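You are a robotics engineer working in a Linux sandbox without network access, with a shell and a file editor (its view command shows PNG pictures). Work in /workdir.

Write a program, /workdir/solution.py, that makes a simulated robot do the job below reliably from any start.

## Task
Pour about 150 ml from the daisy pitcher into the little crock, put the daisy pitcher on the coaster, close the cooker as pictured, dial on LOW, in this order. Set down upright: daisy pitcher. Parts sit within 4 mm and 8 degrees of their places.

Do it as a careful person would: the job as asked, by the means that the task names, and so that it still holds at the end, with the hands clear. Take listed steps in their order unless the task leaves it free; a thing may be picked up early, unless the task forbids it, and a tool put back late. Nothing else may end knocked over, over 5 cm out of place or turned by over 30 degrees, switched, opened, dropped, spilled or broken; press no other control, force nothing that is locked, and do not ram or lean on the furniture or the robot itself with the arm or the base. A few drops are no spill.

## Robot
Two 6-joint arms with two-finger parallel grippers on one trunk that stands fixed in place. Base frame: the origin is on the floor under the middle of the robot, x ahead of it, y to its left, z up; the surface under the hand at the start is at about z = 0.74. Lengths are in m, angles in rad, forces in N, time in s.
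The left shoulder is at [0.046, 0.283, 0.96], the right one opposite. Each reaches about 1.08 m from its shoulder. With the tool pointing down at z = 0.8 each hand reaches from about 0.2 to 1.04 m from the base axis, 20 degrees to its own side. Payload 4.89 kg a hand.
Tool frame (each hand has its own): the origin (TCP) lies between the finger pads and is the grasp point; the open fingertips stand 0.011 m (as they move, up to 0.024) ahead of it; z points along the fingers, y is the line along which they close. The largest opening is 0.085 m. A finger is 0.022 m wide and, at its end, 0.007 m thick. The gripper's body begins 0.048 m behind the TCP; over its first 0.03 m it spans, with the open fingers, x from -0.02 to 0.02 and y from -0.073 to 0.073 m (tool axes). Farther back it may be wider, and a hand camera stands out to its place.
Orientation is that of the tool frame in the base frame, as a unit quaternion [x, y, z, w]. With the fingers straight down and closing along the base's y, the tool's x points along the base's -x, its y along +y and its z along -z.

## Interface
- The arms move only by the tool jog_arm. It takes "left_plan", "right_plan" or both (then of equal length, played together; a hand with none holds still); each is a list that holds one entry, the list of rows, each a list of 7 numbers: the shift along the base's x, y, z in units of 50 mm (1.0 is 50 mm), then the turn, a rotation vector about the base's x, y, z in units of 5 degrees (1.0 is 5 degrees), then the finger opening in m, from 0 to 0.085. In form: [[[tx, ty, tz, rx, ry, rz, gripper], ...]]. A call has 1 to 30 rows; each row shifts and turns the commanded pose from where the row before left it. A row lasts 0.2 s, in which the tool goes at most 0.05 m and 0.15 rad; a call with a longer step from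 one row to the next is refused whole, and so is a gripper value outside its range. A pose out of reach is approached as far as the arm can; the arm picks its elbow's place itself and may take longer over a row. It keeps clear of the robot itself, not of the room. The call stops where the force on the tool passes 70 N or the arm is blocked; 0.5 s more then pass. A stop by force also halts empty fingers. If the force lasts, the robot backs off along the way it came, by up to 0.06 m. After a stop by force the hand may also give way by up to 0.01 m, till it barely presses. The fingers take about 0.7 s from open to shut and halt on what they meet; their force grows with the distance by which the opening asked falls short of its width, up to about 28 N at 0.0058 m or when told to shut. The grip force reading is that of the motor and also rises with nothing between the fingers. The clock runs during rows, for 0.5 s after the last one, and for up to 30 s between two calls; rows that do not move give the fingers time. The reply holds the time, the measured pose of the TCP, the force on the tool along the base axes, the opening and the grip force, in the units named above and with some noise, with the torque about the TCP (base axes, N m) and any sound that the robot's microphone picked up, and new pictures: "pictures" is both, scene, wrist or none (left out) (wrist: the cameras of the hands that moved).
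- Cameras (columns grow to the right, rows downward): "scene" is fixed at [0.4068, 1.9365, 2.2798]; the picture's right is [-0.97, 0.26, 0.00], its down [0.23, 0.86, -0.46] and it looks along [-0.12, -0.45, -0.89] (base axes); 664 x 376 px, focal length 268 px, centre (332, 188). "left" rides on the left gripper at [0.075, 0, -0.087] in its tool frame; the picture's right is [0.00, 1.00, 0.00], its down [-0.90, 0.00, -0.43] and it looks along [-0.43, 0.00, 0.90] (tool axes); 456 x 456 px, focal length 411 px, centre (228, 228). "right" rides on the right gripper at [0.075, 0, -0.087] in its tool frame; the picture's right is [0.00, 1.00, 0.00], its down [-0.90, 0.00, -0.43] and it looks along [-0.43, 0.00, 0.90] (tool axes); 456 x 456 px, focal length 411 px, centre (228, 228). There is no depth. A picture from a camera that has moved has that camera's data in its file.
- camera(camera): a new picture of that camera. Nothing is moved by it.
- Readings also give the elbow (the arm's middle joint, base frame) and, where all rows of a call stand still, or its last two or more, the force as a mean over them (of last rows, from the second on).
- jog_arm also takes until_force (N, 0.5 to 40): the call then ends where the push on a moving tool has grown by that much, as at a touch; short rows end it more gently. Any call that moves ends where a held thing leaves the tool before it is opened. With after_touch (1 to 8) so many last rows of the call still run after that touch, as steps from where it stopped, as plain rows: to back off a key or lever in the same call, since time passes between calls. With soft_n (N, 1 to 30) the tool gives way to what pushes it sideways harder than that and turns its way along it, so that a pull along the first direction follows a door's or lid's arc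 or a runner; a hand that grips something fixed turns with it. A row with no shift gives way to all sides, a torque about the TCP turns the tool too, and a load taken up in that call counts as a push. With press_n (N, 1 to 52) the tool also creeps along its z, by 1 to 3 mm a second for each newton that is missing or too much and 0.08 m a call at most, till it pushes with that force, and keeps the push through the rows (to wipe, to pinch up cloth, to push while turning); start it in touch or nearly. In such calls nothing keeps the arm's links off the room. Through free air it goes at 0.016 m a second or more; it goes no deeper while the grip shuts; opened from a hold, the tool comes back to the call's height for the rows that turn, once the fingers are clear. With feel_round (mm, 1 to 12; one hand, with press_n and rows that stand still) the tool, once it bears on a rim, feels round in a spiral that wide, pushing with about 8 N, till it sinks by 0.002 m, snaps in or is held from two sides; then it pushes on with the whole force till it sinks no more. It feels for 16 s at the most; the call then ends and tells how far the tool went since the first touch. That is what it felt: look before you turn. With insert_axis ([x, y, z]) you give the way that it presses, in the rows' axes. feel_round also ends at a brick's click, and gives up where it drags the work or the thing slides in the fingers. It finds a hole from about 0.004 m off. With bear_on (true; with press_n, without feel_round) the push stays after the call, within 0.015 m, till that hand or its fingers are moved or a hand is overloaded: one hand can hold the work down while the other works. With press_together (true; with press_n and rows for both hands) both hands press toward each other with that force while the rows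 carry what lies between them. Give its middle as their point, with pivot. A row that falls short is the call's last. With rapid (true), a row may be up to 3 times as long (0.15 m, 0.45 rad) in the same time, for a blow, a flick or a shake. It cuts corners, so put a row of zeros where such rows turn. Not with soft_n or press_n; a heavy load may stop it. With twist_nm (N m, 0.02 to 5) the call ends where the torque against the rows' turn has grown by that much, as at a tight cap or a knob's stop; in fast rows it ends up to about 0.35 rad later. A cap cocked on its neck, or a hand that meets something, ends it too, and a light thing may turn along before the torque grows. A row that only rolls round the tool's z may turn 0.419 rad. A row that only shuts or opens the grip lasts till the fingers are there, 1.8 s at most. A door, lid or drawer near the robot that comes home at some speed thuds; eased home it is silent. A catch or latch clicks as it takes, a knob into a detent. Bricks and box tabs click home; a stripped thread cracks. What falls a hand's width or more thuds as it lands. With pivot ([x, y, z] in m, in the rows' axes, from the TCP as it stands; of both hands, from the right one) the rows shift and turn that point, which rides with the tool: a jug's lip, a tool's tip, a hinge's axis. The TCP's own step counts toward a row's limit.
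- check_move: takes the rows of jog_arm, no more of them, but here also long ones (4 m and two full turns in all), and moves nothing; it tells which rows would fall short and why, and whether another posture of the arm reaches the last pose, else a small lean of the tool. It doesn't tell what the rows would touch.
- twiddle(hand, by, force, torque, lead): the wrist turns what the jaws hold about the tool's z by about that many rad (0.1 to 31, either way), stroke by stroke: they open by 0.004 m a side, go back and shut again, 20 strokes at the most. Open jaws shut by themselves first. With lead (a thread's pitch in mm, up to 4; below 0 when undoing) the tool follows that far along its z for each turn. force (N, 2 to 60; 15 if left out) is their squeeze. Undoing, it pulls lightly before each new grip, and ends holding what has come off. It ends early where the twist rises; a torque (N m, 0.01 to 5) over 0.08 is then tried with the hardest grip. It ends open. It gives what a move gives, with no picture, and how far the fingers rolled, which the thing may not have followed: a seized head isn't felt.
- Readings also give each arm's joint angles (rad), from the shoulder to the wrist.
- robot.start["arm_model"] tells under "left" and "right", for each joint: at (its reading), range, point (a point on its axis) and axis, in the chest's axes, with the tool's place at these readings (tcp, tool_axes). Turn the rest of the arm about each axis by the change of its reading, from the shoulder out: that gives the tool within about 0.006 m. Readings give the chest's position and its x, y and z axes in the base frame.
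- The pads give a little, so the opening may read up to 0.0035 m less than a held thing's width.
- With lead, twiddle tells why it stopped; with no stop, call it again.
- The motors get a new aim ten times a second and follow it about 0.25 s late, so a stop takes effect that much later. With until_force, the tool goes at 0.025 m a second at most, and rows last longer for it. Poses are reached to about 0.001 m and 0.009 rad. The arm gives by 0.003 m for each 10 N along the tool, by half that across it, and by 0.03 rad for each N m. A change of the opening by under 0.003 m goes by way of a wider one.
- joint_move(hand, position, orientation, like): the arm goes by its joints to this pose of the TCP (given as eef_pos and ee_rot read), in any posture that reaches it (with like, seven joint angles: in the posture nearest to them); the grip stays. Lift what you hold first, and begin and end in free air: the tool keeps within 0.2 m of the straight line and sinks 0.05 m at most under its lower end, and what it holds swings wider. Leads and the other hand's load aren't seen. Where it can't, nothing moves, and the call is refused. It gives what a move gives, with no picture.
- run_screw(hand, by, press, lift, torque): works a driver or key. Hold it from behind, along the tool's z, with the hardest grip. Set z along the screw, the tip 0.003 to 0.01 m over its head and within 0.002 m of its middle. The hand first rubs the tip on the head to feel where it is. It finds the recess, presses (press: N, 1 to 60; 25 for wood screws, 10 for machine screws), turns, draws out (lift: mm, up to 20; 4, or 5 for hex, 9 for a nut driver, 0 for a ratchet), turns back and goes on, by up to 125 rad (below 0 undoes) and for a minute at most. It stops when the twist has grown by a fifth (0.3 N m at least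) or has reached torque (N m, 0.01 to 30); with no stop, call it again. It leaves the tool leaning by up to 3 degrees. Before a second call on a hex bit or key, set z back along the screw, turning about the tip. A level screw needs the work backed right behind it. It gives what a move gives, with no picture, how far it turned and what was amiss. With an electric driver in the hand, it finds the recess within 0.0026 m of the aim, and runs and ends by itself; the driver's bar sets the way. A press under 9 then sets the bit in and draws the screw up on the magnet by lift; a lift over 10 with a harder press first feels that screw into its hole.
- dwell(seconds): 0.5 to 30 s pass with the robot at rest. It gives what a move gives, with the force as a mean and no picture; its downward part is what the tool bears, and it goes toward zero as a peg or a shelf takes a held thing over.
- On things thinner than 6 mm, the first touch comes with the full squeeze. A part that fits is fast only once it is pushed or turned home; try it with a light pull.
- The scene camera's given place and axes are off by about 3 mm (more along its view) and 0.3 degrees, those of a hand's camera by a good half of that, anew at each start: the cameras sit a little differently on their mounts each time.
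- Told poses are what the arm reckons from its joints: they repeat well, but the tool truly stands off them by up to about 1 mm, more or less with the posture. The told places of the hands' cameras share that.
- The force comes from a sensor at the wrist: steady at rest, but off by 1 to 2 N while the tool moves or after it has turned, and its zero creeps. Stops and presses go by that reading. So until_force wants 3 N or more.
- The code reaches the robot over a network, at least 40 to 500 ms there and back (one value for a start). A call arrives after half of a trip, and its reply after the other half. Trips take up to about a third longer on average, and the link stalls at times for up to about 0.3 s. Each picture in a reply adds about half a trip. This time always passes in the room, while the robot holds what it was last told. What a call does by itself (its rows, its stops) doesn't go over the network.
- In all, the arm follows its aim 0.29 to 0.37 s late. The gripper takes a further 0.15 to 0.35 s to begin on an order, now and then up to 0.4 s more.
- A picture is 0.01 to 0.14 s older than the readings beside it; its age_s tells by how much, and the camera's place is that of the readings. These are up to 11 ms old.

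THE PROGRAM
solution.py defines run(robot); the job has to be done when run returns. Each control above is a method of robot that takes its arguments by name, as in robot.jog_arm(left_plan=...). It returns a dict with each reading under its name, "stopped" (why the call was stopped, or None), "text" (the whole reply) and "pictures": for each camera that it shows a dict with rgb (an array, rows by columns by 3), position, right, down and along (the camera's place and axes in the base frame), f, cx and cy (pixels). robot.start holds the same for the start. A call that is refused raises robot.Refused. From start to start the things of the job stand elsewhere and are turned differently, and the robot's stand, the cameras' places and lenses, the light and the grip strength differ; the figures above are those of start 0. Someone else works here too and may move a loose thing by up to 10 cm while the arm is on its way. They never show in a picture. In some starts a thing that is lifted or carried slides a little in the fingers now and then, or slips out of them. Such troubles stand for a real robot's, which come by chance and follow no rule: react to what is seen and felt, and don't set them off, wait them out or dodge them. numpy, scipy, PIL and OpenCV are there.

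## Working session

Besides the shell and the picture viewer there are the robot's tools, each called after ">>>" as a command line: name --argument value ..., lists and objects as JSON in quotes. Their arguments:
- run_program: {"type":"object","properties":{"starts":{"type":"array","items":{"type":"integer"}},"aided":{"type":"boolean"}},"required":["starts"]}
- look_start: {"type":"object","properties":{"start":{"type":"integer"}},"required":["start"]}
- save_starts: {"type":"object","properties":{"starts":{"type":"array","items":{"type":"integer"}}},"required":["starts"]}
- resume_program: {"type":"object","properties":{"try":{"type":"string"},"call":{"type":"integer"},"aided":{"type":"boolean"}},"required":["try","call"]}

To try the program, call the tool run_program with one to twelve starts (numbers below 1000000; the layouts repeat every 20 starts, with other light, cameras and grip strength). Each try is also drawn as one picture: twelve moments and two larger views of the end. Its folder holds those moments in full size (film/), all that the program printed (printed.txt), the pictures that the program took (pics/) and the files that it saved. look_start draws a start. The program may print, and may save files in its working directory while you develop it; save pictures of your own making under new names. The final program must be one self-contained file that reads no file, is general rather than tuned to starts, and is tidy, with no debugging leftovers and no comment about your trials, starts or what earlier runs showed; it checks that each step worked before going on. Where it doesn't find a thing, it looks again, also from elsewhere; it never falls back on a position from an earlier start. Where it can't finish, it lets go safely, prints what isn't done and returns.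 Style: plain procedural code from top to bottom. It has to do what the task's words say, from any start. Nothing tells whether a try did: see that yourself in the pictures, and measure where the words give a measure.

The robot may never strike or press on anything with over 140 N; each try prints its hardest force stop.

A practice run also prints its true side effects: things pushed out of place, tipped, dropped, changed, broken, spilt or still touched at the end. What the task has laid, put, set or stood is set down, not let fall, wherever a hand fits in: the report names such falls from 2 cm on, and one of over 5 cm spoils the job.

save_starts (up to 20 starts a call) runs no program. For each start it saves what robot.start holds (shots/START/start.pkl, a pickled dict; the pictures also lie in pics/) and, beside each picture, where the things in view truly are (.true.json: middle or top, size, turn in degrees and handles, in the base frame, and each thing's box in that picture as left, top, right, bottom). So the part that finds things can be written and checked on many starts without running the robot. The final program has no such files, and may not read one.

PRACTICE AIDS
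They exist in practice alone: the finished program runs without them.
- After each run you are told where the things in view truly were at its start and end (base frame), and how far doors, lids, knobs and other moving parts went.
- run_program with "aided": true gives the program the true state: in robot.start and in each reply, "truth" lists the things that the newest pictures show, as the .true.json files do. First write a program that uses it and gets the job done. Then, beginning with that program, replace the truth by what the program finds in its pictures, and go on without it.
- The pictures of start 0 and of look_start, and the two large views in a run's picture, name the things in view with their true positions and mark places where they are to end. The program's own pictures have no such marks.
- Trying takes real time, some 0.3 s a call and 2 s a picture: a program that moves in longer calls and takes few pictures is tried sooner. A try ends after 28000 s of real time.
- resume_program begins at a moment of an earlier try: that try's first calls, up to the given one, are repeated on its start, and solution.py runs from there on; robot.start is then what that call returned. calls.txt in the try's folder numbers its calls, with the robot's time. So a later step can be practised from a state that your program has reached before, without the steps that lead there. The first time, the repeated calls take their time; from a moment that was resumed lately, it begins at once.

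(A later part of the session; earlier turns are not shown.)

```bash
cd /workdir && cat parts/45_things.py parts/50_find.py
```

```text
# ---------------------------------------------------------------- what the things look like

def pitcher_rim(radius, tint):
    around = np.arange(-175.0, 180.0, 10.0)
    flare = (SPOUT_OUT - PITCHER_RADIUS) * np.exp(-(around[:, None] / 24) ** 2)
    return curve((radius + flare) * heading(around), tint)


def head_rim(x):
    arc = HEAD_RADIUS * heading(np.sign(x) * np.linspace(-50, 50, 9))
    return curve(arc[:, ::-1] + (x, 0, 0), STEEL)


STEEL = GREY + UNLIKE / 2
FLANGE = ring(FLANGE_RADIUS, -0.004, DARK)
PANEL = both_sides(edge((0.126, 0.039, -0.084), (0.092, 0.039, -0.084), DARK / 2 + GREY, 10),
                   edge((0.13, 0.012, -0.084), (0.13, 0.036, -0.084), DARK / 2 + GREY, 6))
POINTER = np.vstack([rod(np.linspace((0.004, 0, 0), (0.014, 0, 0), 10), 0.0011, RED),
                     both_sides(edge((0.014, 0.0045, 0), (-0.014, 0.0045, 0), LIGHT, 5))])
CLIP_HOOK = both_sides(edge((-0.0235, 0.01, 0.044), (-0.0235, 0.002, 0.044), DARK, 3),
                       edge((0.0015, 0.002, 0.046), (0.0015, 0.01, 0.046), DARK, 3),
                       edge((0.015, 0.002, 0.046), (0.015, 0.01, 0.046), GREY, 3),
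                       edge((-0.002, 0.012, 0.046), (-0.02, 0.012, 0.046), DARK, 3))
CLIP_ARM = both_sides(edge((-0.002, 0.012, 0.042), (-0.002, 0.012, 0.014), DARK / 2 + GREY, 7),
                      edge((-0.023, 0.002, 0.046), (-0.023, 0.01, 0.046), DARK / 2 + GREY, 3))
CLIP_TAB = both_sides(edge((0.014, 0.011, 0.046), (0.003, 0.011, 0.046), LIGHT + GREY, 5),
                      edge((0.015, 0.002, 0.045), (0.015, 0.009, 0.045), LIGHT + GREY, 4),
                      edge((0.0015, 0.009, 0.046), (0.0015, 0.002, 0.046), LIGHT + GREY, 4))
RIM = np.vstack([pitcher_rim(PITCHER_BORE, LIGHT), pitcher_rim(PITCHER_RADIUS, (DARK - RED) / 2)])
SHORE = ring(PITCHER_BORE, 0.0, 4 * UNLIKE, 72)
HANDLE = rod(np.linspace((-0.035, 0, -0.021), (-0.054, 0, -0.026), 12), 0.005, RED)
SEAL_TOP, SEAL_FOOT = (np.vstack([ring(SEAL_OUTER, z, RED / 2), ring(SEAL_INNER, z, -RED / 2)]) for z in (-0.0005, -0.0075))
LID_RING = np.vstack([ring(LID_RADIUS, -0.0397, GREY), ring(0.048, -0.037, UNLIKE, 24)])
KNOB = np.vstack([ring(KNOB_RADIUS, -0.001, DARK, 24), ring(0.0053, 0.0, 2 * DARK, 8)])
KNOB_FLANKS = rod(np.linspace((0, 0, -0.002), (0, 0, -0.022), 12), KNOB_RADIUS, DARK)
PROBE = np.vstack([rod(np.linspace((0.016, 0, 0), (0.104, 0, 0), 16), 0.002, STEEL),
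                   rod(np.linspace((-0.004, 0, 0), (0.004, 0, 0), 4), HEAD_RADIUS, UNLIKE)])
UPRIGHT_STEM = rod(np.linspace((0.016, 0, 0), (0.104, 0, 0), 24), 0.0019, DARK / 2 + UNLIKE)
HEAD = np.vstack([head_rim(-HEAD_THICKNESS / 2), head_rim(HEAD_THICKNESS / 2)])
FACE = np.vstack([ring(0.016, 0.0, LIGHT, 24), ring(0.0015, 0.0, DARK, 8)])
NEEDLE = rod(np.linspace((0.003, 0, 0), (0.011, 0, 0), 9), 0.0006, RED + DARK / 2)
BOARD = np.vstack([ring(0.0025, 0.0, DARK, 12)] + [
    edge((*a, -0.045), (*b, -0.045), LIGHT + UNLIKE, 8)
    for a, b in (((0.02, -0.039), (0.2, -0.039)), ((0.2, 0.13), (-0.03, 0.13)), ((-0.038, 0.125), (-0.038, 0.03)))])
LYING = turned(np.eye(4), heading(90.0), 8.0, np.zeros(3))   # the thermometer on its head and its tip
LEAFLET = both_sides(edge((0, 0.01, 0.002), (0, 0.21, 0.002), GREY, 10), edge((0, 0.215, 0), (-0.085, 0.215, 0.16), GREY, 6))
OUTLINES = {
    "pitcher": np.vstack([RIM, HANDLE]),
    "coaster": ring(COASTER_RADIUS, 0.0, DARK + RED / 6),
    "seal": SEAL_TOP,
    "lid": np.vstack([LID_RING, KNOB]),
    "thermometer": np.vstack([PROBE, HEAD]),
}

# For each thing: a round mark to search for, the heights at which it may lie, the play that it has
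# in height and in tilt, the distance for a close look, and how well that look must match it.
SEARCH = {
    "cooker": (ring(0.071, 0.0, DARK / 4 + UNLIKE / 2, 20), [CROCK_TOP], 0.0, 0.0, 0.28, 0.45),
    "pitcher": (ring(PITCHER_BORE, 0.0, GREY, 16), [TABLE + PITCHER_HEIGHT], 0.002, 0.0, 0.21, 0.62),
    "coaster": (ring(COASTER_RADIUS, 0.0, DARK, 20), [COASTER_TOP], 0.0, 0.0, 0.33, 0.62),
    "seal": (OUTLINES["seal"][::4], [TABLE + 0.024, SEAL_SEATED], 0.01, 3.0, 0.28, 0.55),
    "lid": (LID_RING[:48:2], [TABLE + 0.058, KNOB_SEATED], 0.006, 6.0, 0.22, 0.5),
    "thermometer": (ring(0.011, 0.008, GREY, 12), [TABLE + 0.02], 0.0, 0.0, 0.26, 0.52),
}
# For each thing that is carried: what shows of it then, and by about how much (three lengths, three
# angles; y is across the pads, z is the thing's) it sits askew when it is held snugly and when it has slid.
HELD = {
    "pitcher": (RIM, (0.001, 0.0005, 0.001, 0, 0, 0.6), (0.003, 0.0005, 0.003, 0, 0, 2)),
    "seal": (np.vstack([SEAL_TOP, SEAL_FOOT]), (0.001, 0.0003, 0.001, 0, 0, 0), (0.003, 0, 0.002, 1, 4, 0.5)),
    "lid": (np.vstack([ring(LID_RADIUS, -0.0397, STEEL), KNOB, KNOB_FLANKS]), (0.001, 0.0003, 0.001, 0, 0, 0), (0.003, 0, 0.003, 1, 4, 0)),
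    "thermometer": (UPRIGHT_STEM, (0, 0.0003, 0.001, 0, 1.2, 0.7), (0, 0.0005, 0.003, 0, 4, 2)),
}
POINTED = ("cooker", "pitcher", "thermometer")   # the others are round
LIKELY, SURE = 0.3, 0.42   # how well an outline must match to be worth a look, and to be believed where it is expected


def clip_outline(side, angle):
    """What shows of a clip from above."""
    return placed(clip_pose(side, angle), CLIP_ARM if angle > 50 else CLIP_HOOK)


def knob_is_covered():
    return "thermometer" in scene and scene["thermometer"][2, 3] > KNOB_SEATED


def outline_of(name):
    if name == "lid" and knob_is_covered():
        return LID_RING
    if name != "cooker":
        return OUTLINES[name]
    clips = [clip_outline(side, angle) for side, angle in state["clips"].items()]
    return np.vstack([PANEL, *clips] + [FLANGE] * (not state["covered"]))


def likeness(views, name, pose):
    """How sure the pictures are of the thing at this pose. The part that matches worst counts extra."""
    parts = {"thermometer": [PROBE[:16], PROBE[16:32], HEAD[:9], HEAD[9:]],
             "lid": [LID_RING] if knob_is_covered() else [LID_RING, KNOB]}
    merits = [match(views, part, pose)[0] for part in parts.get(name, [outline_of(name)])]
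    return (min(merits) + np.mean(merits)) / 2


def hidden(viewpoint, points):
    """Which of the points lie behind or in one of the known things."""
    rays = points[..., None, :] + np.geomspace(0.005, 0.3, 16)[:, None] * unit(viewpoint - points)[..., None, :]
    return np.any([solid_distance(rays, solid).min(-1) < 0.002 for _, solid in solids()], 0)


def screened(viewpoint, points, hand):
    """Which of the points lie behind this arm or what it holds."""
    centres, radii = arm_balls(hand, joints_of(hand), width_of(hand), load_of(hand))
    rays, offsets = points - viewpoint, centres[0] - viewpoint
    along = np.clip(rays @ offsets.T / (rays ** 2).sum(1, keepdims=True), 0, 1)
    return (np.linalg.norm(offsets - along[..., None] * rays[:, None], axis=-1) < radii).any(1)


def uncluttered(view, height):
    """The view with the pink checked cloth masked, and all that the known things cover of the level at this height."""
    red, green, blue, mask = np.moveaxis(view["colours"], -1, 0)
    rows, columns = mask.shape
    pixels = np.stack(np.meshgrid(np.arange(1.5, columns, 4), np.arange(1.5, rows, 4)), -1)
    free = cv2.resize(np.float32(~hidden(eye(view), on_level(view, pixels, height))), (columns, rows))
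    pink = np.float32((red > green) & (blue > 1.3 * green) & (blue > 0.5))
    cloth = cv2.GaussianBlur(pink, (0, 0), 0.012 * view["f"] / (eye(view)[2] - TABLE)) > 0.1
    return dict(view, colours=np.dstack([red, green, blue, mask * free * ~cloth]))


def sight(whole, name):
    """(likeness, pose) of what looks most like the thing in this picture."""
    mark, heights, rise, tilt = SEARCH[name][:4]
    outline, found = outline_of(name), []
    slim, spin = name == "thermometer", 3.5 * (name in POINTED)
    rows, columns = whole["colours"].shape[:2]
    pixels = np.stack(np.meshgrid(np.arange(0, columns, 4), np.arange(0, rows, 4)), -1)
    spins = np.array([standing(np.zeros(3), turn) for turn in np.arange(0.0, 360.0, 3.0 if name in POINTED else 360.0)])
    for height in heights:
        view = uncluttered(whole, height + 0.01)
        poses = np.tile(np.eye(4), (*pixels.shape[:2], 1, 1))
        poses[..., :3, 3] = on_level(view, pixels, height)
        blur = 0.007 * view["f"] / (eye(view)[2] - height) if slim else 4.0
        merit = match([view], mark, poses, blur).reshape(pixels.shape[:2])
        peaks = merit == ndimage.maximum_filter(merit, 9)
        for pose in poses[peaks][np.argsort(-merit[peaks])[:8 if slim else 3]]:
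            for spread in ((0.005, 0.005, rise / 2, 0, 0, spin), (0.002, 0.002, rise, 0, 0, spin)):
                options = standing(pose[:3, 3]) @ spins @ (LYING if slim else np.eye(4))
                pose = options[np.argmax(match([view], outline, options, 4.0))]
                pose = refine([view], outline, pose, spread, standing(pose[:3, 3]))
            found.append((likeness([view], name, pose), pose))
            if tilt:
                pivot = standing(apply(pose, mark[:, :3].mean(0)))
                pose = refine([view], outline, pose, (0.003, 0.003, rise / 2, tilt, tilt, 0), pivot, 10.0, 18)
                found.append((likeness([view], name, pose) - 0.04, pose))
    return max(found, key=lambda option: option[0])


# ---------------------------------------------------------------- finding things

def look(hand):
    """A new view from a hand's camera. Its first few with open fingers also serve to calibrate it."""
    play(hand, [], rest=1, pictures="wrist")
    replies = state["finger pictures"][hand]
    if len(replies) < 3 and width_of(hand) > WIDE_OPEN - 0.0002:
        replies.append(state["readings"])
        calibrate(hand, replies)
    return view_of(state["readings"], hand)


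def look_at(hands, points, distance, elevation=90.0, dislike=lambda way: 0.0, lowest=TABLE, middle=None):
    """Bring one of the hands to where its camera has the points in plain sight, and look.
    `dislike` puts a cost on the direction from the points to the camera."""
    points = np.reshape(points, (-1, 3))
    middle = (points.min(0) + points.max(0)) / 2 if middle is None else middle
    ways = [(90.0, 0.0)] + list(itertools.product((78.0, 66.0, 54.0, 42.0, 30.0), np.arange(0.0, 360.0, 30.0)))
    rolls = np.array([standing(np.zeros(3), roll) for roll in np.arange(0.0, 360.0, 30.0)]) @ np.linalg.inv(MOUNT)
    options = []
    for (rise, around), farther in itertools.product(ways, (1.0, 1.4)):
        way = np.cos(np.radians(rise)) * heading(around) + np.sin(np.radians(rise)) * UP
        place = middle + farther * distance * way
        cost = abs(rise - elevation) / 10 + 8 * (farther - 1) + 12 * hidden(place, points + 0.008 * way).mean() + dislike(way)
        poses = frame(place, -way, heading(around + 90)) @ rolls
        local = (points - place) @ (poses @ MOUNT)[:, :3, :3]
        across, down = np.abs(local[..., 0]) / local[..., 2], local[..., 1] / local[..., 2]
        missed = (np.maximum(across, np.abs(down)) > 0.5) | ((across > 0.32) & (down > 0.09))
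        for hand in hands:
            joints, spare = solve_joints(hand, poses)
            effort = np.abs((joints - joints_of(hand)) * [1, 1, 0.7, 0.5, 0.5, 0.4]).max(1) + 10 * missed.mean(1)
            if OTHER[hand] in state["held"]:
                effort += 12 * screened(place, points, OTHER[hand]).mean()
            options += [(cost + effort[i], hand, poses[i]) for i in np.flatnonzero((spare > 0) & (poses[:, 2, 3] > lowest))]

    def crowding(hand, pose):
        busy = OTHER[hand] in state["held"]
        room = clearance(hand, solve_joints(hand, pose)[0], WIDE_OPEN, other=busy)[0]
        if room < 0.03 or (busy and free_route(hand, pose) is None):
            return np.inf
        return strain(hand, [pose], WIDE_OPEN)

    state["opening"].update({hand: WIDE_OPEN for hand in hands})
    choice = cheapest(options, crowding)
    if choice is None:
        raise Trouble("there is no place to look from")
    hand, pose = choice
    if OTHER[hand] not in state["held"] and screened((pose @ MOUNT)[:3, 3], points, OTHER[hand]).any():
        park(OTHER[hand])
    travel(hand, pose)
    return look(hand)


def overview(hands, place):
    """A wide view of the table round a place, from above all that stands on it."""
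    view = look_at(hands, at_height(place, CROCK_TOP + 0.01) + 0.08 * heading(np.arange(0.0, 360.0, 45.0)), 0.44, lowest=TABLE + 0.38)
    state["overviews"].append(view)
    return view


def guesses(name, hands, last):
    """Poses at which the thing may be: where it last was, then what old and new wide views show."""
    enough = SEARCH[name][5]
    if last is not None:
        yield last
    else:
        doubtful = []
        for view in state["overviews"][::-1]:
            merit, pose = sight(view, name)
            if merit > enough:
                yield pose
            elif merit > enough - 0.12:
                doubtful.append(pose)
        yield from doubtful[:3]
    near = scene.get("cooker", standing([0.65, 0.05, TABLE])) if last is None else last
    places = [np.array([x, y, TABLE]) for x, y in itertools.product((0.42, 0.8), (-0.3, 0.0, 0.3, 0.6))]
    for place in [near[:3, 3]] + sorted(places, key=lambda place: level_gap(place, near[:3, 3])):
        try:
            merit, pose = sight(overview(hands, place), name)
        except Trouble:
            continue
        if merit > enough - 0.12:
            yield pose


def points_of(name, pose):
    """What a look at the thing should show; of a part on the cooker, that too."""
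    points = apply(pose, outline_of(name)[::4, :3])
    if name in ("seal", "lid") and level_gap(pose[:3, 3], scene["cooker"][:3, 3]) < 0.03:
        return np.vstack([points, points_of("cooker", scene["cooker"])])
    return points


def find(name, hands=HANDS):
    """Search until a close look shows the thing, note its pose and return that view."""
    last, (distance, enough) = scene.pop(name, None), SEARCH[name][4:]
    if name in state["lost"]:
        last = standing(at_height(state["lost"].pop(name)[:3, 3], SEARCH[name][1][0]))
    for guess in guesses(name, hands, last):
        for _ in range(2):
            middle = None if name == "thermometer" else guess[:3, 3]
            view = look_at(hands, points_of(name, guess), distance, lowest=guess[2, 3] + 0.08, middle=middle)
            merit, pose = sight(view, name)
            if merit > enough and level_gap(pose[:3, 3], guess[:3, 3]) < 0.04:
                scene[name] = pose
                return view
            if merit < enough - 0.12:
                break
            guess = pose
    raise Trouble(f"the {name} is nowhere to be seen")


def confirm(views, name):
    """Whether the pictures show the thing about where it was; if so, its pose is brought up to date."""
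    spin = 1.5 * (name in POINTED)
    pose = refine(views, outline_of(name), scene[name], (0.003, 0.003, 0, 0, 0, spin), standing(scene[name][:3, 3]), 6.0)
    if support(views, outline_of(name), pose) < LIKELY:
        return False
    scene[name] = pose
    return True


def watch(hand, name, distance=0.33):
    """Let a free hand see, from aside, that a thing is still in its place, or else find it anew."""
    before = scene.pop(name)
    try:
        view = look_at([hand], points_of(name, before), distance, 50.0, lowest=KNOB_SEATED + 0.05)
    finally:
        scene[name] = before
    if confirm([view], name) and level_gap(scene[name][:3, 3], before[:3, 3]) < 0.005:
        scene[name] = before
        return view
    return find(name, [hand])


def find_leaflet():
    """Note the leaflet, which leans behind the cooker, and the wall behind it."""
    cooker = scene["cooker"]
    views = state["overviews"]
    spots = np.array(list(itertools.product(np.arange(-0.46, -0.12, 0.01), np.arange(-0.4, 0.4, 0.02), [TABLE - CROCK_TOP])))
    best = -1.0, None
    for turn in np.arange(-28.0, 29.0, 4.0):
        poses = np.tile(standing(np.zeros(3), facing(cooker) + turn), (len(spots), 1, 1))
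        poses[:, :3, 3] = apply(cooker, spots)
        pose = poses[np.argmax(match(views, LEAFLET, poses, 8.0))]
        pose = refine(views, LEAFLET, pose, (0.008, 0.02, 0, 0, 0, 3), blur=8.0)
        best = max(best, (match(views, LEAFLET, pose)[0], pose), key=lambda option: option[0])
    if support(views, LEAFLET, best[1]) < SURE:
        raise Trouble("the leaflet is nowhere to be seen")
    scene["leaflet"] = best[1]
    scene["wall"] = standing(best[1][:3, 3] - 0.25 * cooker[:3, 0], facing(cooker))


def find_board(view):
    """Note the drying board by its edges and the hole in its block, which stands near the seal."""
    seal = at_height(scene["seal"][:3, 3], TABLE + 0.055)
    poses = np.array([standing(seal - far * heading(around), around - 23.2)
                      for far in np.arange(0.11, 0.121, 0.002) for around in np.arange(0.0, 360.0, 1.0)])
    merit = match([view], BOARD, poses, 3.0)
    if merit.max() > SURE:
        scene["board"] = poses[np.argmax(merit)]


def survey():
    find("cooker")
    for beside in ((0.0, -0.1, 0), (0.12, 0.2, 0), (-0.15, 0.15, 0)):
        overview(HANDS, apply(scene["cooker"], beside))
    find_leaflet()
    find("pitcher")
    find("coaster")
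    find_board(find("seal"))
    find("lid")
    find("thermometer")


def bare_table(place):
    """Whether the wide views show nothing but the table's wood round this place."""
    points = np.vstack([place + radius * heading(np.arange(0.0, 360.0, 4.0)) for radius in (0.01, 0.025, 0.04, 0.055)])
    if any(solid_distance(place + np.outer([0.0, 0.05, 0.1], UP), solid).min() < 0.075 for name, solid in solids() if name != "table"):
        return False
    for view in state["overviews"]:
        colours = sample(view["colours"], project(view, points))
        if colours[:, 3].min() > 0.99 and colours[:, 0].min() > 0.5 and np.ptp(colours[:, :3], axis=1).max() < 0.4:
            return True
    return False


def free_spots(near):
    """Bare places on the table round a point, the nearest first."""
    shifts = sorted(itertools.product(np.arange(-0.4, 0.41, 0.04), np.arange(-0.4, 0.41, 0.04), [0.0]), key=np.linalg.norm)
    return list(filter(bare_table, at_height(near, TABLE) + shifts))


# ---------------------------------------------------------------- taking and setting down

def take(name, hand, grip, opening, width, way_in):
    """Grip a thing; `grip` is the tool's pose in the thing's frame."""
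    reach(hand, shifted(scene[name] @ grip, way_in), opening)
    if not confirm([look(hand)], name):
        raise Trouble(f"the {name} is no longer where it was")
    goal = scene[name] @ grip
    go(hand, shifted(goal, 0.6 * way_in))
    go(hand, goal, 0.005, until_force=5)
    if np.linalg.norm(difference(pose_of(hand), goal)[0]) < 0.004:
        settle(hand, goal, within=0.001)
        if abs(set_grip(hand, 0.0) - width) < 0.004:
            state.update({"held width": width, "taken from": scene.pop(name), "let go at": opening})
            state["held"][hand] = name, np.linalg.inv(grip)
            return
        set_grip(hand, opening)
    go(hand, shifted(goal, way_in))
    raise Trouble(f"the grip on the {name} failed")


def held_pose(hand):
    return pose_of(hand) @ state["held"][hand][1]


def tool_for(hand, pose):
    """The tool pose that brings the held thing to this pose."""
    return pose @ np.linalg.inv(state["held"][hand][1])


def check_hold(hand, views):
    """See how the held thing sits in the fingers now. It takes a clearly better match to believe that it slid."""
    name, tool, before = state["held"][hand][0], pose_of(hand), held_pose(hand)
    outline, snug, slid = HELD[name]
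    axes = frame(tool[:3, 3], before[:3, 2], tool[:3, 0])
    tries = [refine(views, outline, before, spread, axes, blur, 20)
             for spread, blur in ((snug, 6.0), (slid, 12.0), (2.5 * np.array(slid), 24.0))]
    pose = tries[np.argmax(match(views, outline, tries) - [0.0, 0.05, 0.08])]
    if support(views, outline, pose) > LIKELY:
        state["held"][hand] = name, np.linalg.inv(tool) @ pose


def lower(hand, pose, point=(0, 0, 0), above=0.01):
    """Lower the held thing toward a pose until it bears on something. Returns by how much it is too high."""
    goal = tool_for(hand, pose)
    go(hand, shifted(goal, above * UP))
    settle(hand, shifted(goal, above * UP), apply(state["held"][hand][1], point))
    start = pose_of(hand)
    depths = np.concatenate([np.arange(0.005, above - 0.008, 0.005), above + np.arange(-0.008, 0.012, 0.0015)])
    play(hand, [shifted(start, -depth * UP) for depth in depths], until_force=5)
    return pose_of(hand)[2, 3] - goal[2, 3]


def release(hand, back=0.06):
    """Let go of the held thing where it is, and draw back."""
    pose = held_pose(hand)
    scene[state["held"].pop(hand)[0]] = pose
    set_grip(hand, state["let go at"])
    go(hand, backed(pose_of(hand), back))
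```

```bash
cd /workdir && cat parts/60_pour.py parts/90_run.py
```

```text
# ---------------------------------------------------------------- pouring

def held_at_tilt(tilt):
    """The ml that stay in the pitcher when it is tipped this far toward its spout."""
    x = np.linspace(-PITCHER_BORE, PITCHER_BORE, 400)
    depth = np.clip(SPOUT_SILL - (PITCHER_BORE - x) * np.tan(np.radians(tilt)), 0, None)
    return 1e6 * np.sum(2 * np.sqrt(np.abs(PITCHER_BORE ** 2 - x ** 2)) * depth) * (x[1] - x[0])


def tilt_keeping(ml):
    ml = np.clip(ml, held_at_tilt(89.0) + 0.01, held_at_tilt(0.0) - 0.01)
    return brentq(lambda tilt: held_at_tilt(tilt) - ml, 0.0, 89.0)


def milk_surface(view, pitcher):
    """(middle, match) of the milk's surface in the held pitcher, which may have turned a little between the pads."""
    mouth = np.zeros(view["colours"].shape[:2], np.float32)
    rim = apply(pitcher, pitcher_rim(PITCHER_BORE - 0.001, LIGHT)[:, :3])
    cv2.fillPoly(mouth, [np.int32(project(view, rim))], 1.0)
    views = [dict(view, colours=np.dstack([np.sqrt(view["colours"][..., :3]), mouth]))]
    axis = -np.outer(np.arange(0.01, PITCHER_DEPTH - 0.003, 0.0015), UP)
    middles = np.vstack([apply(turned(pitcher, view["tool"][:3, 1], turn, pitcher[:3, 3]), axis)
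                         for turn in np.arange(-15.0, 15.1, 0.5)])
    poses = np.tile(np.eye(4), (len(middles), 1, 1))
    poses[:, :3, 3] = middles
    askew = np.linalg.norm(np.cross(unit(middles - pitcher[:3, 3]), pitcher[:3, 2]), axis=1)
    pose = poses[np.argmax(match(views, SHORE, poses, 2.5) - 0.5 * askew)]
    pose = refine(views, SHORE, pose, (0.0005, 0.0005, 0.0015, 0, 0, 0), blur=3.0)
    return pose[:3, 3], support(views, SHORE, pose)


def inspect_pitcher(hand):
    """See how the upright pitcher sits in the fingers. Returns the ml in it, or None if they can't be seen."""
    view = look(hand)
    check_hold(hand, [view])
    pitcher = held_pose(hand)
    if level_gap(eye(view), pitcher[:3, 3]) > PITCHER_BORE + 0.02:
        return None
    middle, merit = milk_surface(view, pitcher)
    if merit < 0.6:
        return None
    axis = pitcher[:3, 3] - middle
    if angle_between(axis, pitcher[:3, 2]) > 1.8:
        state["held"][hand] = "pitcher", np.linalg.inv(pose_of(hand)) @ frame(pitcher[:3, 3], axis, pitcher[:3, 0])
    return 1e6 * np.pi * PITCHER_BORE ** 2 * (PITCHER_DEPTH - np.linalg.norm(axis))


def pouring_pose(toward, tilt):
    """The pitcher tipped toward a bearing, its lip over the crock and its belly clear of the rim."""
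    a = np.radians(max(tilt, 1.0))
    height = CROCK_TOP + 0.026 + min(PITCHER_HEIGHT * np.cos(a), 0.05 / np.tan(a))
    lip = at_height(scene["cooker"][:3, 3], height) - 0.012 * heading(toward)
    return turned(standing(lip - SPOUT_OUT * heading(toward), toward), heading(toward + 90), tilt, lip)


def carrying_pose(below, spout):
    return standing(at_height(below[:3, 3], CROCK_TOP + PITCHER_HEIGHT + 0.035), spout)


def upright_way(hand, in_hand, a, b, step=0.03, turn=0.12):
    """Tool poses that carry the upright pitcher from a to b, turning it the way the wrist allows."""
    short = wrap(facing(b) - facing(a))
    shift = b[:3, 3] - a[:3, 3]
    first = standing(a[:3, 3], facing(a)) @ np.linalg.inv(in_hand)
    for spin in (short, short - np.copysign(360, short)):
        count = int(1.5 * max(np.linalg.norm(shift) / step, np.radians(abs(spin)) / turn)) + 2
        parts = [t * t * (3 - 2 * t) for t in np.linspace(0, 1, count)]
        way = [shifted(turned(first, UP, t * spin, a[:3, 3]), t * shift) for t in parts]
        if np.abs(np.diff(solve_joints(hand, way)[0], axis=0)).max() < 1.3:
            break
    return way


def carrying_strain(hand, in_hand, a, b):
    return strain(hand, upright_way(hand, in_hand, a, b, 0.1, 0.5), 2 * PITCHER_RADIUS,
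                  carried("pitcher", in_hand), ("pitcher", "handle"))


def best_turn(start, cost):
    """(cost, bearing) of the bearing near `start` that costs least; the cost is inf if none works."""
    choice = cheapest([(abs(turn) / 150, start + turn) for turn in np.arange(-180.0, 180.0, 20.0)], cost)
    return (np.inf, start) if choice is None else (cost(*choice) + abs(choice[0] - start) / 150, choice[0])


def plan_pour(hand, in_hand, start):
    """The best (cost, bearing) for pouring with this grip, from the carrying pose `start`."""
    def cost(toward):
        tipping = [pouring_pose(toward, tilt) @ np.linalg.inv(in_hand) for tilt in (0, 25, 45, 60, 72, 86)]
        total = strain(hand, tipping, 2 * PITCHER_RADIUS, carried("pitcher", in_hand), ("pitcher", "handle"))
        if np.isfinite(total):
            total += carrying_strain(hand, in_hand, start, carrying_pose(scene["cooker"], toward))
        return total

    return best_turn(facing(start), cost)


def standing_strain(hand, in_hand, start, pose):
    """How awkward it is to carry the pitcher from `start` to stand at `pose`, and to draw back from it."""
    down = pose @ np.linalg.inv(in_hand)
    total = strain(hand, [down, backed(down, 0.07)], WIDE_OPEN, skip=("pitcher", "handle"))
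    if np.isfinite(total):
        over = carrying_pose(pose, facing(pose))
        total += carrying_strain(hand, in_hand, start, over) + carrying_strain(hand, in_hand, over, shifted(pose, 0.04 * UP))
    return total


def on_coaster(spout):
    return standing(scene["coaster"][:3, 3] + PITCHER_HEIGHT * UP, spout)


def plan_standing(hand, in_hand, start):
    return best_turn(facing(start), lambda spout: standing_strain(hand, in_hand, start, on_coaster(spout)))


def neck_grip(side, lean):
    """The tool round the pitcher's neck, its camera `side` degrees from the spout."""
    return tool_pose(-0.028 * UP, side, lean)


def neck_strain(hand, grip):
    tool = scene["pitcher"] @ grip
    way = [backed(tool, back) for back in (0.09, 0.06, 0.03, 0.0)] + [shifted(tool, 0.15 * UP)]
    return strain(hand, way, 0.08, skip=("pitcher",))


def plan_pouring_grip():
    """(hand, grip) that serves for pouring, seeing the level and setting down; None if there is none."""
    def cost(hand, grip):
        total, in_hand = neck_strain(hand, grip), np.linalg.inv(grip)
        if np.isfinite(total):
            pouring, toward = plan_pour(hand, in_hand, carrying_pose(scene["pitcher"], facing(scene["pitcher"])))
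            total += pouring
            if np.isfinite(total):
                total += plan_standing(hand, in_hand, carrying_pose(scene["cooker"], toward))[0]
        return total

    return cheapest([(abs(side) / 10 + abs(lean - 30) / 8, hand, neck_grip(side, lean))
                     for hand, side, lean in itertools.product(HANDS, (0.0, -12.0, 12.0, -24.0, 24.0), (24, 30, 36))], cost)


def plan_shift():
    """(hand, grip, pose): how to stand the pitcher on a free spot where it can be gripped for pouring."""
    pitcher = scene["pitcher"]
    start = carrying_pose(pitcher, facing(pitcher))
    grips = [(hand, neck_grip(side, lean)) for hand, side, lean
             in itertools.product(HANDS, np.arange(0.0, 360.0, 15.0), range(-60, 61, 10))]
    grips = [(neck_strain(hand, grip) + abs(grip[0, 1]) - grip[2, 0], hand, grip) for hand, grip in grips]
    grips = sorted((option for option in grips if np.isfinite(option[0])), key=lambda option: option[0])[:12]
    options = []
    for place in [at_height(pitcher[:3, 3], TABLE)] + free_spots(pitcher[:3, 3]):
        for shoulder, turn in itertools.product(state["shoulder"].values(), (0.0, -40.0, 40.0, -80.0, 80.0)):
            cost = 8 * level_gap(place, pitcher[:3, 3]) + 10 * abs(level_gap(place, shoulder) - 0.7) + abs(turn) / 60
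            options.append((cost, standing(place + PITCHER_HEIGHT * UP, bearing(place - shoulder) + turn)))
    for _, pose in sorted(options, key=lambda option: option[0]):
        choice = cheapest(grips, lambda hand, grip: standing_strain(hand, np.linalg.inv(grip), start, pose))
        if choice is not None:
            scene["pitcher"] = pose
            serves = plan_pouring_grip() is not None
            scene["pitcher"] = pitcher
            if serves:
                return *choice, pose
    raise Trouble("the pitcher can't be reached")


def lift_pitcher(hand, grip):
    take("pitcher", hand, grip, WIDE_OPEN, 2 * PITCHER_RADIUS, -0.09 * (scene["pitcher"] @ grip)[:3, 2])
    raise_pitcher(hand)


def raise_pitcher(hand):
    pitcher = held_pose(hand)
    go(hand, tool_for(hand, carrying_pose(pitcher, facing(pitcher))), 0.02)


def carry_pitcher(hand, below, spout):
    park(OTHER[hand])
    play(hand, upright_way(hand, state["held"][hand][1], held_pose(hand), carrying_pose(below, spout)))


def stand_pitcher(hand, pose):
    carry_pitcher(hand, pose, facing(pose))
    go(hand, tool_for(hand, shifted(pose, 0.03 * UP)), 0.025)
    inspect_pitcher(hand)
    lower(hand, pose)
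    release(hand, 0.08)


def tip_pitcher(hand, toward, brink, final):
    """Tip the pitcher over the crock to the brink of pouring, slowly on to `final`, and back. Returns the ml left."""
    def swing(tilts, rest=0):
        play(hand, [tool_for(hand, pouring_pose(toward, tilt)) for tilt in tilts], rest)

    go(hand, tool_for(hand, pouring_pose(toward, 0)))
    swing(np.linspace(0, brink, int(brink / 4) + 2)[1:])
    swing(np.linspace(brink, final, int((final - brink) / 2) + 2)[1:], rest=14)
    tipped = pose_of(hand)
    swing(np.linspace(final, 0, 16)[1:], rest=6)
    seen = inspect_pitcher(hand) or 0.0
    reached = angle_between((tipped @ state["held"][hand][1])[:3, 2], UP)
    return max(seen, held_at_tilt(min(reached, 89.0)))


def pour():
    find("pitcher")
    choice = plan_pouring_grip()
    if choice is None:
        hand, grip, pose = plan_shift()
        lift_pitcher(hand, grip)
        stand_pitcher(hand, pose)
        find("pitcher")
        choice = plan_pouring_grip()
    if choice is None:
        raise Trouble("the pitcher can't be gripped for pouring")
    hand, grip = choice
    lift_pitcher(hand, grip)
    for watched in (False, True):
        cost, toward = plan_pour(hand, state["held"][hand][1], held_pose(hand))
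        if np.isinf(cost):
            raise Trouble("the crock can't be reached")
        carry_pitcher(hand, pouring_pose(toward, 0), toward)
        if not watched:
            watch(OTHER[hand], "cooker")
    milk = inspect_pitcher(hand)
    if milk is None:
        raise Trouble("the level in the pitcher can't be seen")
    keep = max(state.setdefault("milk at first", milk) - POUR_ML, 0.0)
    for farther in (0.0, 0.0, 1.5, 3.0):
        if milk > keep + 9:
            milk = tip_pitcher(hand, toward, max(tilt_keeping(milk) - 12, 10.0), tilt_keeping(keep + 1) + farther)
    raise_pitcher(hand)
    if milk > keep + 15:
        raise Trouble("too little milk came out")
    print(f"Poured about {state['milk at first'] - milk:.0f} ml.")


def put_pitcher_on_coaster():
    if not state["held"]:
        find("pitcher")
        if level_gap(scene["pitcher"][:3, 3], scene["coaster"][:3, 3]) < 0.01:
            return
        choice = plan_pouring_grip() or plan_shift()[:2]
        lift_pitcher(*choice)
    hand, = state["held"]
    for watched in (False, True):
        cost, spout = plan_standing(hand, state["held"][hand][1], held_pose(hand))
        if np.isinf(cost):
            raise Trouble("the coaster can't be reached")
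        if not watched:
            carry_pitcher(hand, scene["coaster"], spout)
            watch(OTHER[hand], "coaster", 0.42)
    stand_pitcher(hand, on_coaster(spout))
    if not confirm([look(hand)], "pitcher") or level_gap(scene["pitcher"][:3, 3], scene["coaster"][:3, 3]) > 0.01:
        raise Trouble("the pitcher doesn't stand on the coaster")


# ---------------------------------------------------------------- the job

STEPS = [("find the things", survey),
         ("pour 150 ml into the crock", pour),
         ("put the pitcher on the coaster", put_pitcher_on_coaster),
         ("lay the seal on the crock", fit_seal),
         ("put the lid on", fit_lid),
         ("shut the clips", shut_clips),
         ("stand the thermometer in the lid", fit_thermometer),
         ("turn the thermometer as pictured", twist_thermometer),
         ("turn the dial to LOW", turn_dial)]


def begin(robot):
    start = robot.start
    chest = np.array(start["chest position"])
    state.update({"robot": robot, "readings": start, "held": {}, "lost": {}, "covered": False,
                  "clips": {90.0: CLIP_OPEN, -90.0: CLIP_OPEN},
                  "opening": {hand: WIDE_OPEN for hand in HANDS},
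                  "shoulder": {hand: chest + start["arm_model"][hand]["point"][0] for hand in HANDS},
                  "mount": {hand: MOUNT for hand in HANDS},
                  "finger pictures": {hand: [start] for hand in HANDS}})
    for hand in HANDS:
        calibrate(hand, [start])
    state["overviews"] = [view_of(start, hand) for hand in HANDS]


def put_back():
    """Set down what a hand holds where it was taken from."""
    for hand, (name, _) in list(state["held"].items()):
        home = state["taken from"]
        if name == "pitcher":
            raise_pitcher(hand)
            stand_pitcher(hand, home)
        else:
            go(hand, shifted(pose_of(hand), 0.03 * UP))
            reach(hand, tool_for(hand, shifted(home, 0.14 * UP)), 0.0)
            lower(hand, home, above=0.12)
            release(hand)


def succeeds(step, tries):
    """Do a step, beginning afresh with empty hands after any trouble."""
    for attempt in range(tries):
        state["attempt"] = attempt
        try:
            if attempt:
                put_back()
            step()
            return True
        except (Trouble, state["robot"].Refused) as trouble:
            print(f"Trouble: {trouble}.")
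    return False


def run(robot):
    begin(robot)
    left = list(STEPS)
    while left and succeeds(left[0][1], 5):
        left.pop(0)
    succeeds(put_back, 2)
    for hand in sorted(HANDS, key=lambda hand: pose_of(hand)[2, 3]):
        succeeds(lambda: park(hand), 1)
    print("Not done: " + "; ".join(words for words, _ in left) + "." if left else "The job is done.")
```

```bash
cd /workdir && cat parts/70_close.py
```

```text
# ---------------------------------------------------------------- closing the cooker

def seat(height, toward=0.0):
    return standing(at_height(scene["cooker"][:3, 3], height), toward)


def is_seated(name, height, within):
    pose = scene[name]
    return (level_gap(pose[:3, 3], scene["cooker"][:3, 3]) < within and abs(pose[2, 3] - height) < 0.005
            and angle_between(pose[:3, 2], UP) < 5)


def awkwardness(hand, pose):
    """A small cost for reaching far and for a wrist that is rolled far round."""
    return 3 * level_gap(pose[:3, 3], state["shoulder"][hand]) + 0.25 * abs(solve_joints(hand, pose)[0][0, 5])


def lay_on_crock(name, height, grips, opening, width, own):
    """Take the seal or the lid by one of the (cost, grip) options and lay it on the crock."""
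    pose = scene[name]

    def cost(hand, grip, toward):
        here, there = pose @ grip, seat(height + 0.01, toward) @ grip
        return (strain(hand, [here, shifted(here, 0.14 * UP)], opening, skip=own)
                + strain(hand, [there, shifted(there, 0.05 * UP)], opening, skip=own))

    choice = cheapest([(extra + awkwardness(hand, pose @ grip) + abs(turn) / 100, hand, grip, facing(pose) + turn)
                       for hand, (extra, grip), turn in itertools.product(HANDS, grips, (0, -40, 40, -80, 80))], cost)
    if choice is None:
        raise Trouble(f"the {name} can't be reached")
    hand, grip, toward = choice
    take(name, hand, grip, opening, width, 0.07 * UP)
    go(hand, tool_for(hand, standing(at_height(pose[:3, 3], height + 0.045), facing(pose))))
    travel(hand, tool_for(hand, seat(height + 0.045, toward)))
    aside = watch(OTHER[hand], "cooker")
    check_hold(hand, [look(hand), aside])
    if level_gap(held_pose(hand)[:3, 3], scene["cooker"][:3, 3]) > 0.02:
        reach(hand, tool_for(hand, seat(height + 0.045, toward)), 0.0)
    lower(hand, seat(height, toward), above=0.014)
    state["covered"] = True
    release(hand)
    return hand


def fit_part(name, height, within, *how):
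    """Lay a part on the crock, and again if need be, until a look from above shows it in its place."""
    find(name)
    for _ in range(3):
        if not is_seated(name, height, within):
            confirm([find(name, [lay_on_crock(name, height, *how)])], "cooker")
    if not is_seated(name, height, within):
        raise Trouble(f"the {name} doesn't sit in its place")


def fit_seal():
    band = SEAL_OUTER - SEAL_INNER
    grips = [(0.0, tool_pose((SEAL_INNER + band / 2) * heading(around), around + side, 0.0, fingertip(band) - 0.0055))
             for around, side in itertools.product(np.arange(0.0, 360.0, 20.0), (-90, 90))]
    fit_part("seal", SEAL_SEATED, 0.0028, grips, 0.03, band, ("seal", "cooker", "table", "board"))


def fit_lid():
    grips = [(abs(lean) / 30, tool_pose(-0.009 * UP, side, lean, fingertip(2 * KNOB_RADIUS) - 0.009))
             for side, lean in itertools.product(np.arange(0.0, 360.0, 30.0), (0, -20, 20))]
    fit_part("lid", KNOB_SEATED, 0.0035, grips, 0.06, 2 * KNOB_RADIUS, ("lid", "knob"))


def inspect_cooker(hands=HANDS):
    """Look at the lidded cooker from above: note where it stands and how far its clips are open."""
    before = scene["lid"]
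    view = find("lid", hands)
    scene["cooker"] = shifted(scene["cooker"], at_height(difference(before, scene["lid"])[0], 0))
    scene["seal"] = seat(SEAL_SEATED)
    if knob_is_covered():
        scene["thermometer"] = in_knob(0.0)
    turn, _ = best_of([view], scene["cooker"], np.arange(-40.0, 40.0), lambda turn: placed(standing(np.zeros(3), turn), PANEL))
    scene["cooker"] = scene["cooker"] @ standing(np.zeros(3), turn)
    for side in state["clips"]:
        state["clips"][side], _ = best_of([view], scene["cooker"], [*range(-3, 51), CLIP_OPEN],
                                          lambda angle: clip_outline(side, angle))
    if not confirm([view], "cooker"):
        raise Trouble("the cooker isn't under its lid")
    return view


def clip_strokes(side, lean, count, flip):
    """For each of `count` strokes, the tool poses that swing a gripped clip on toward shut."""
    strokes, marks = [], np.linspace(state["clips"][side], -3.0, count + 1)
    out = facing(scene["cooker"]) + side
    for first, last in zip(marks, marks[1:]):
        clip = scene["cooker"] @ clip_pose(side, first)
        grip = tool_pose(apply(clip, [0.001, 0, 0.045]), out + flip, -lean if flip else lean, fingertip(CLIP_WIDTH) - 0.008)
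        swings = np.linspace(0, last - first, int((first - last) / 5) + 2)
        strokes.append([turned(grip, clip[:3, 1], swing, clip[:3, 3]) for swing in swings])
    return strokes


def shut_clip(side):
    def cost(hand, *how):
        strokes = clip_strokes(side, *how)
        poses = [backed(strokes[0][0], 0.06), *itertools.chain(*strokes), backed(strokes[-1][-1], 0.05)]
        return strain(hand, poses, 0.04, skip=("clips", "lid", "seal"))

    options = [(abs(lean + (state["clips"][side] + 3) / count / 2) / 30 + count / 2 + flip / 180
                + 3 * level_gap(apply(scene["cooker"], 0.1 * heading(side)), state["shoulder"][hand]), hand, lean, count, flip)
               for hand, lean, count, flip in itertools.product(HANDS, range(-45, 21, 5), (1, 2, 3), (0, 180))
               if lean + (state["clips"][side] + 3) / count < 42]
    choice = cheapest(options, cost)
    if choice is None:
        raise Trouble("a clip can't be reached")
    hand, strokes = choice[0], clip_strokes(side, *choice[1:])
    reach(hand, backed(strokes[0][0], 0.06), 0.04)
    view, clip = look(hand), scene["cooker"] @ clip_pose(side, state["clips"][side])
    if all(seen_near(view, part, clip) is None for part in (CLIP_TAB, CLIP_ARM)):
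        raise Trouble("a clip is no longer where it was")
    for stroke in strokes:
        go(hand, stroke[0])
        settle(hand, stroke[0], within=0.001)
        set_grip(hand, CLIP_WIDTH - 0.004)
        play(hand, stroke[1:])
        set_grip(hand, 0.04)
    go(hand, backed(pose_of(hand), 0.05))


def shut_clips():
    for _ in range(5):
        inspect_cooker()
        side = max(state["clips"], key=state["clips"].get)
        if state["clips"][side] < 4:
            return
        shut_clip(side)
    raise Trouble("a clip won't shut")


def in_knob(toward):
    """The thermometer at home in the lid's knob."""
    return frame(at_height(scene["lid"][:3, 3], KNOB_SEATED + HEAD_THICKNESS / 2), heading(toward), -UP)


def plan_insertion(hand, grip):
    """The best (cost, bearing) for standing the thermometer in the knob with this grip."""
    def cost(toward):
        home = in_knob(toward) @ grip
        return strain(hand, [shifted(home, 0.14 * UP), home, backed(home, 0.05)], 0.055, skip=("knob", "thermometer"))

    return best_turn(bearing(state["shoulder"][hand] - scene["lid"][:3, 3]), cost)


def way_out():
    """Shifts that lift the lying thermometer clear, first away from the cooker if it lies close by."""
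    points = apply(scene["thermometer"], np.linspace(0 * PROBE_TIP, PROBE_TIP, 8)) - scene["cooker"][:3, 3]
    nearest = min((at_height(point, 0) for point in points), key=np.linalg.norm)
    aside = max(0.0, 0.125 - np.linalg.norm(nearest)) * unit(nearest)
    return [0.015 * UP + 0.4 * aside, 0.025 * UP + aside, 0.15 * UP + aside]


def locate_thermometer():
    """Find the thermometer, and its height and slope by a second look from one side."""
    first = find("thermometer")
    pose = scene.pop("thermometer")
    across = unit(np.cross(pose[:3, 0], eye(first) - pose[:3, 3]))
    second = look_at(HANDS, points_of("thermometer", pose), 0.24, 60.0, lambda way: 20 * max(0.0, 0.45 - abs(way @ across)))
    views = [uncluttered(view, TABLE + 0.03) for view in (first, second)]
    scene["thermometer"] = refine(views, OUTLINES["thermometer"], pose, (0.002, 0.002, 0.005, 0, 4, 1.5), blur=8.0, rounds=24)


def lifting_strain(hand, grip, opening):
    tool = scene["thermometer"] @ grip
    poses = [backed(tool, 0.08), backed(tool, 0.03), tool] + [shifted(tool, shift) for shift in way_out()]
    return strain(hand, poses, opening, skip=("thermometer", "table", "board"))


def lift_thermometer(hand, grip, opening, width):
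    shifts = way_out()
    take("thermometer", hand, grip, opening, width, -0.08 * (scene["thermometer"] @ grip)[:3, 2])
    start = pose_of(hand)
    for shift in shifts:
        go(hand, shifted(start, shift))


def plan_head_grip():
    """(hand, grip) across the thermometer's head that also serves to stand it in the knob; None if there is none."""
    def cost(hand, grip):
        total = lifting_strain(hand, grip, 0.046)
        return total + plan_insertion(hand, grip)[0] if np.isfinite(total) else total

    pose, options = scene["thermometer"], []
    for hand, flip, lean in itertools.product(HANDS, (0, 180), range(-20, 46, 5)):
        tool = tool_pose(pose[:3, 3], facing(pose) + flip, -lean if flip else lean, fingertip(2 * HEAD_RADIUS) - 0.008)
        options.append((abs(lean - 30) / 30 + flip / 90 + 2 * level_gap(pose[:3, 3], state["shoulder"][hand]),
                        hand, np.linalg.inv(pose) @ tool))
    return cheapest(options, cost)


def lay_thermometer_free():
    """Take the head by its two faces, and lay the thermometer where it can be gripped across the head."""
    pose = scene["thermometer"]
    grips = [(hand, tool_pose(np.zeros(3), side, lean, fingertip(HEAD_THICKNESS) + 0.006))
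             for hand, side, lean in itertools.product(HANDS, (90.0, -90.0), range(-50, 51, 10))]
    grips = [(lifting_strain(hand, grip, 0.03) + grip[2, 2], hand, grip) for hand, grip in grips]
    for place, turn in itertools.product(free_spots(pose[:3, 3]), (0.0, -60.0, 60.0, -120.0, 120.0)):
        along = facing(pose) + turn
        there = standing(place - 0.05 * heading(along) + HEAD_RADIUS * UP, along) @ LYING
        choice = cheapest(grips, lambda hand, grip: strain(
            hand, [there @ grip, shifted(there @ grip, 0.08 * UP)], 0.03, skip=("thermometer", "table")))
        scene["thermometer"] = there
        serves = choice is not None and plan_head_grip() is not None
        scene["thermometer"] = pose
        if serves:
            hand, grip = choice
            lift_thermometer(hand, grip, 0.03, HEAD_THICKNESS)
            travel(hand, tool_for(hand, shifted(there, 0.08 * UP)))
            lower(hand, there, above=0.015)
            release(hand)
            return


def face_on_knob():
    return standing(at_height(scene["lid"][:3, 3], KNOB_SEATED + HEAD_THICKNESS))


def read_face(view):
    """Whether the view shows the thermometer's face over the knob; if so, its pose is noted, x along the needle."""
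    face = seen_near(view, FACE, face_on_knob())
    if face is None:
        return False
    needle, merit = best_of([view], face, np.arange(0.0, 360.0), lambda turn: placed(standing(np.zeros(3), turn), NEEDLE))
    state["face"] = refine([view], np.vstack([FACE, NEEDLE]), standing(face[:3, 3], needle), (0.0002, 0.0002, 0, 0, 0, 2), blur=1.5)
    return merit > LIKELY


def thermometer_is_home():
    """Whether a slanted look, which is free of the lamp's glare, shows the thermometer's head right on the knob."""
    points = apply(face_on_knob(), FACE[:24:3, :3]) + 0.004 * UP
    return any(read_face(look_at(HANDS, points, 0.22, elevation)) for elevation in (54.0, 42.0, 66.0))


def aim_at_knob(hand):
    """Let the other hand look along the pads at the stem and the knob, which the holding hand's camera can't see."""
    knob, sideways = scene["lid"][:3, 3], pose_of(hand)[:3, 1]
    aside = look_at([OTHER[hand]], knob + 0.035 * UP, 0.26, 35.0, lambda way: 10 * (1 - abs(way @ sideways)))
    lid = refine([aside], KNOB_FLANKS, scene["lid"], (0, 0.002, 0, 0, 0, 0), standing(knob, bearing(eye(aside) - knob)))
    if not confirm([aside], "lid") or level_gap(scene["lid"][:3, 3], knob) > 0.005:
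        raise Trouble("the lid is no longer where it was")
    scene["lid"] = lid
    check_hold(hand, [look(hand), aside])


def fit_thermometer():
    if state["attempt"]:
        inspect_cooker()
    if knob_is_covered() and thermometer_is_home():
        return
    locate_thermometer()
    if plan_head_grip() is None:
        lay_thermometer_free()
        locate_thermometer()
    choice = plan_head_grip()
    if choice is None:
        raise Trouble("the thermometer can't be reached")
    hand, grip = choice
    lift_thermometer(hand, grip, 0.046, 2 * HEAD_RADIUS)
    toward = plan_insertion(hand, grip)[1]
    length = PROBE_TIP[0] - HEAD_THICKNESS / 2
    travel(hand, tool_for(hand, shifted(in_knob(toward), (length + 0.025) * UP)))
    for _ in range(3):
        aim_at_knob(hand)
        short = lower(hand, in_knob(toward), PROBE_TIP, length + 0.012)
        if short < 0.005:
            state["let go at"] = 0.055
            release(hand, 0.05)
            break
        go(hand, shifted(pose_of(hand), (length + 0.025 - short) * UP))
    if state["held"] or not thermometer_is_home():
        raise Trouble("the thermometer isn't in the knob")


def needle_turn():
    return wrap(facing(scene["cooker"]) + NEEDLE_PICTURED - facing(state["face"]))


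def twist_poses(side, turn):
    """Tool poses that turn the thermometer's head from above."""
    middle = state["face"][:3, 3]
    return [tool_pose(middle, side + part, 0.0, fingertip(2 * HEAD_RADIUS) - 0.009)
            for part in np.linspace(0, turn, int(abs(turn) / 8) + 2)]


def twist_thermometer():
    """Turn the thermometer in its hole until it faces the way that the leaflet shows."""
    def cost(hand, side):
        poses = twist_poses(side, planned)
        return strain(hand, [backed(poses[0], 0.05), *poses, backed(poses[-1], 0.05)], 0.05, skip=("knob", "thermometer"))

    if state["attempt"]:
        fit_thermometer()
    for _ in range(3):
        planned = needle_turn()
        if abs(planned) < 4:
            return
        choice = cheapest([(awkwardness(hand, twist_poses(side + planned / 2, 0)[0]), hand, side)
                           for hand, side in itertools.product(HANDS, np.arange(0.0, 360.0, 20.0))], cost)
        if choice is None:
            raise Trouble("the thermometer's head can't be reached")
        hand, side = choice
        reach(hand, backed(twist_poses(side, 0)[0], 0.05), 0.05)
        if not read_face(look(hand)):
            raise Trouble("the thermometer is no longer where it was")
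        poses = twist_poses(side, planned + wrap(needle_turn() - planned))
        go(hand, poses[0])
        settle(hand, poses[0])
        set_grip(hand, 2 * HEAD_RADIUS - 0.003)
        play(hand, poses[1:])
        set_grip(hand, 0.05)
        go(hand, backed(poses[-1], 0.05))
        if not (read_face(look(hand)) or thermometer_is_home()):
            raise Trouble("the thermometer isn't in the knob")


def dial_angle(view):
    """How far the dial's pointer is turned clockwise from OFF."""
    angle, merit = best_of([view], scene["cooker"], np.arange(-10.0, 190.0), lambda angle: placed(standing(DIAL, -angle), POINTER))
    if merit < LIKELY:
        raise Trouble("the dial's pointer can't be seen")
    return angle


def dial_push(angle, flip, gap=0.0):
    """The tool with a corner of its nearly shut fingers against the dial's bar, when that stands at `angle`."""
    corner = DIAL + 0.0125 * heading(-angle) + (0.005 + gap) * heading(90.0 - angle)
    return scene["cooker"] @ tool_pose(corner + (0.011, 0.011, -0.007), flip, 0.0, fingertip(0.008))


def look_at_dial(hand):
    dial = apply(scene["cooker"], DIAL)
    view = look_at([hand], dial + 0.01 * UP, 0.22)
    pose = refine([view], PANEL, scene["cooker"], (0.003, 0.003, 0, 0, 0, 0.5), standing(dial), 6.0)
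    if support([view], PANEL, pose) < SURE:
        inspect_cooker()
        raise Trouble("the dial is no longer where it was")
    scene["cooker"] = pose
    return dial_angle(view)


def turn_dial():
    """Push the dial's bar round with the fingertips, as there is no room to turn the hand beside the cooker."""
    def cost(hand, flip):
        poses = [shifted(dial_push(0.0, flip), 0.1 * UP), dial_push(0.0, flip), dial_push(DIAL_LOW, flip)]
        return strain(hand, poses, 0.008, skip=("dial", "panel"))

    choice = cheapest([(awkwardness(hand, dial_push(0.0, flip)) + flip / 90, hand, flip)
                       for hand, flip in itertools.product(HANDS, (0.0, 180.0))], cost)
    if choice is None:
        raise Trouble("the dial can't be reached")
    hand, flip = choice
    aim = DIAL_LOW
    angle = look_at_dial(hand)
    for _ in range(3):
        if angle > DIAL_LOW - 5:
            break
        reach(hand, shifted(dial_push(angle, flip, 0.005), 0.06 * UP), 0.008)
        go(hand, dial_push(angle, flip, 0.005), 0.005, until_force=6)
        play(hand, [dial_push(between, flip) for between in np.linspace(angle, aim, 14)])
        go(hand, dial_push(aim, flip, 0.004))
        go(hand, shifted(pose_of(hand), 0.1 * UP))
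        angle = look_at_dial(hand)
        aim += min(DIAL_LOW - angle, 10.0)
    if abs(angle - DIAL_LOW) > 7:
        raise Trouble(f"the dial stands at {angle:.0f} degrees")
```

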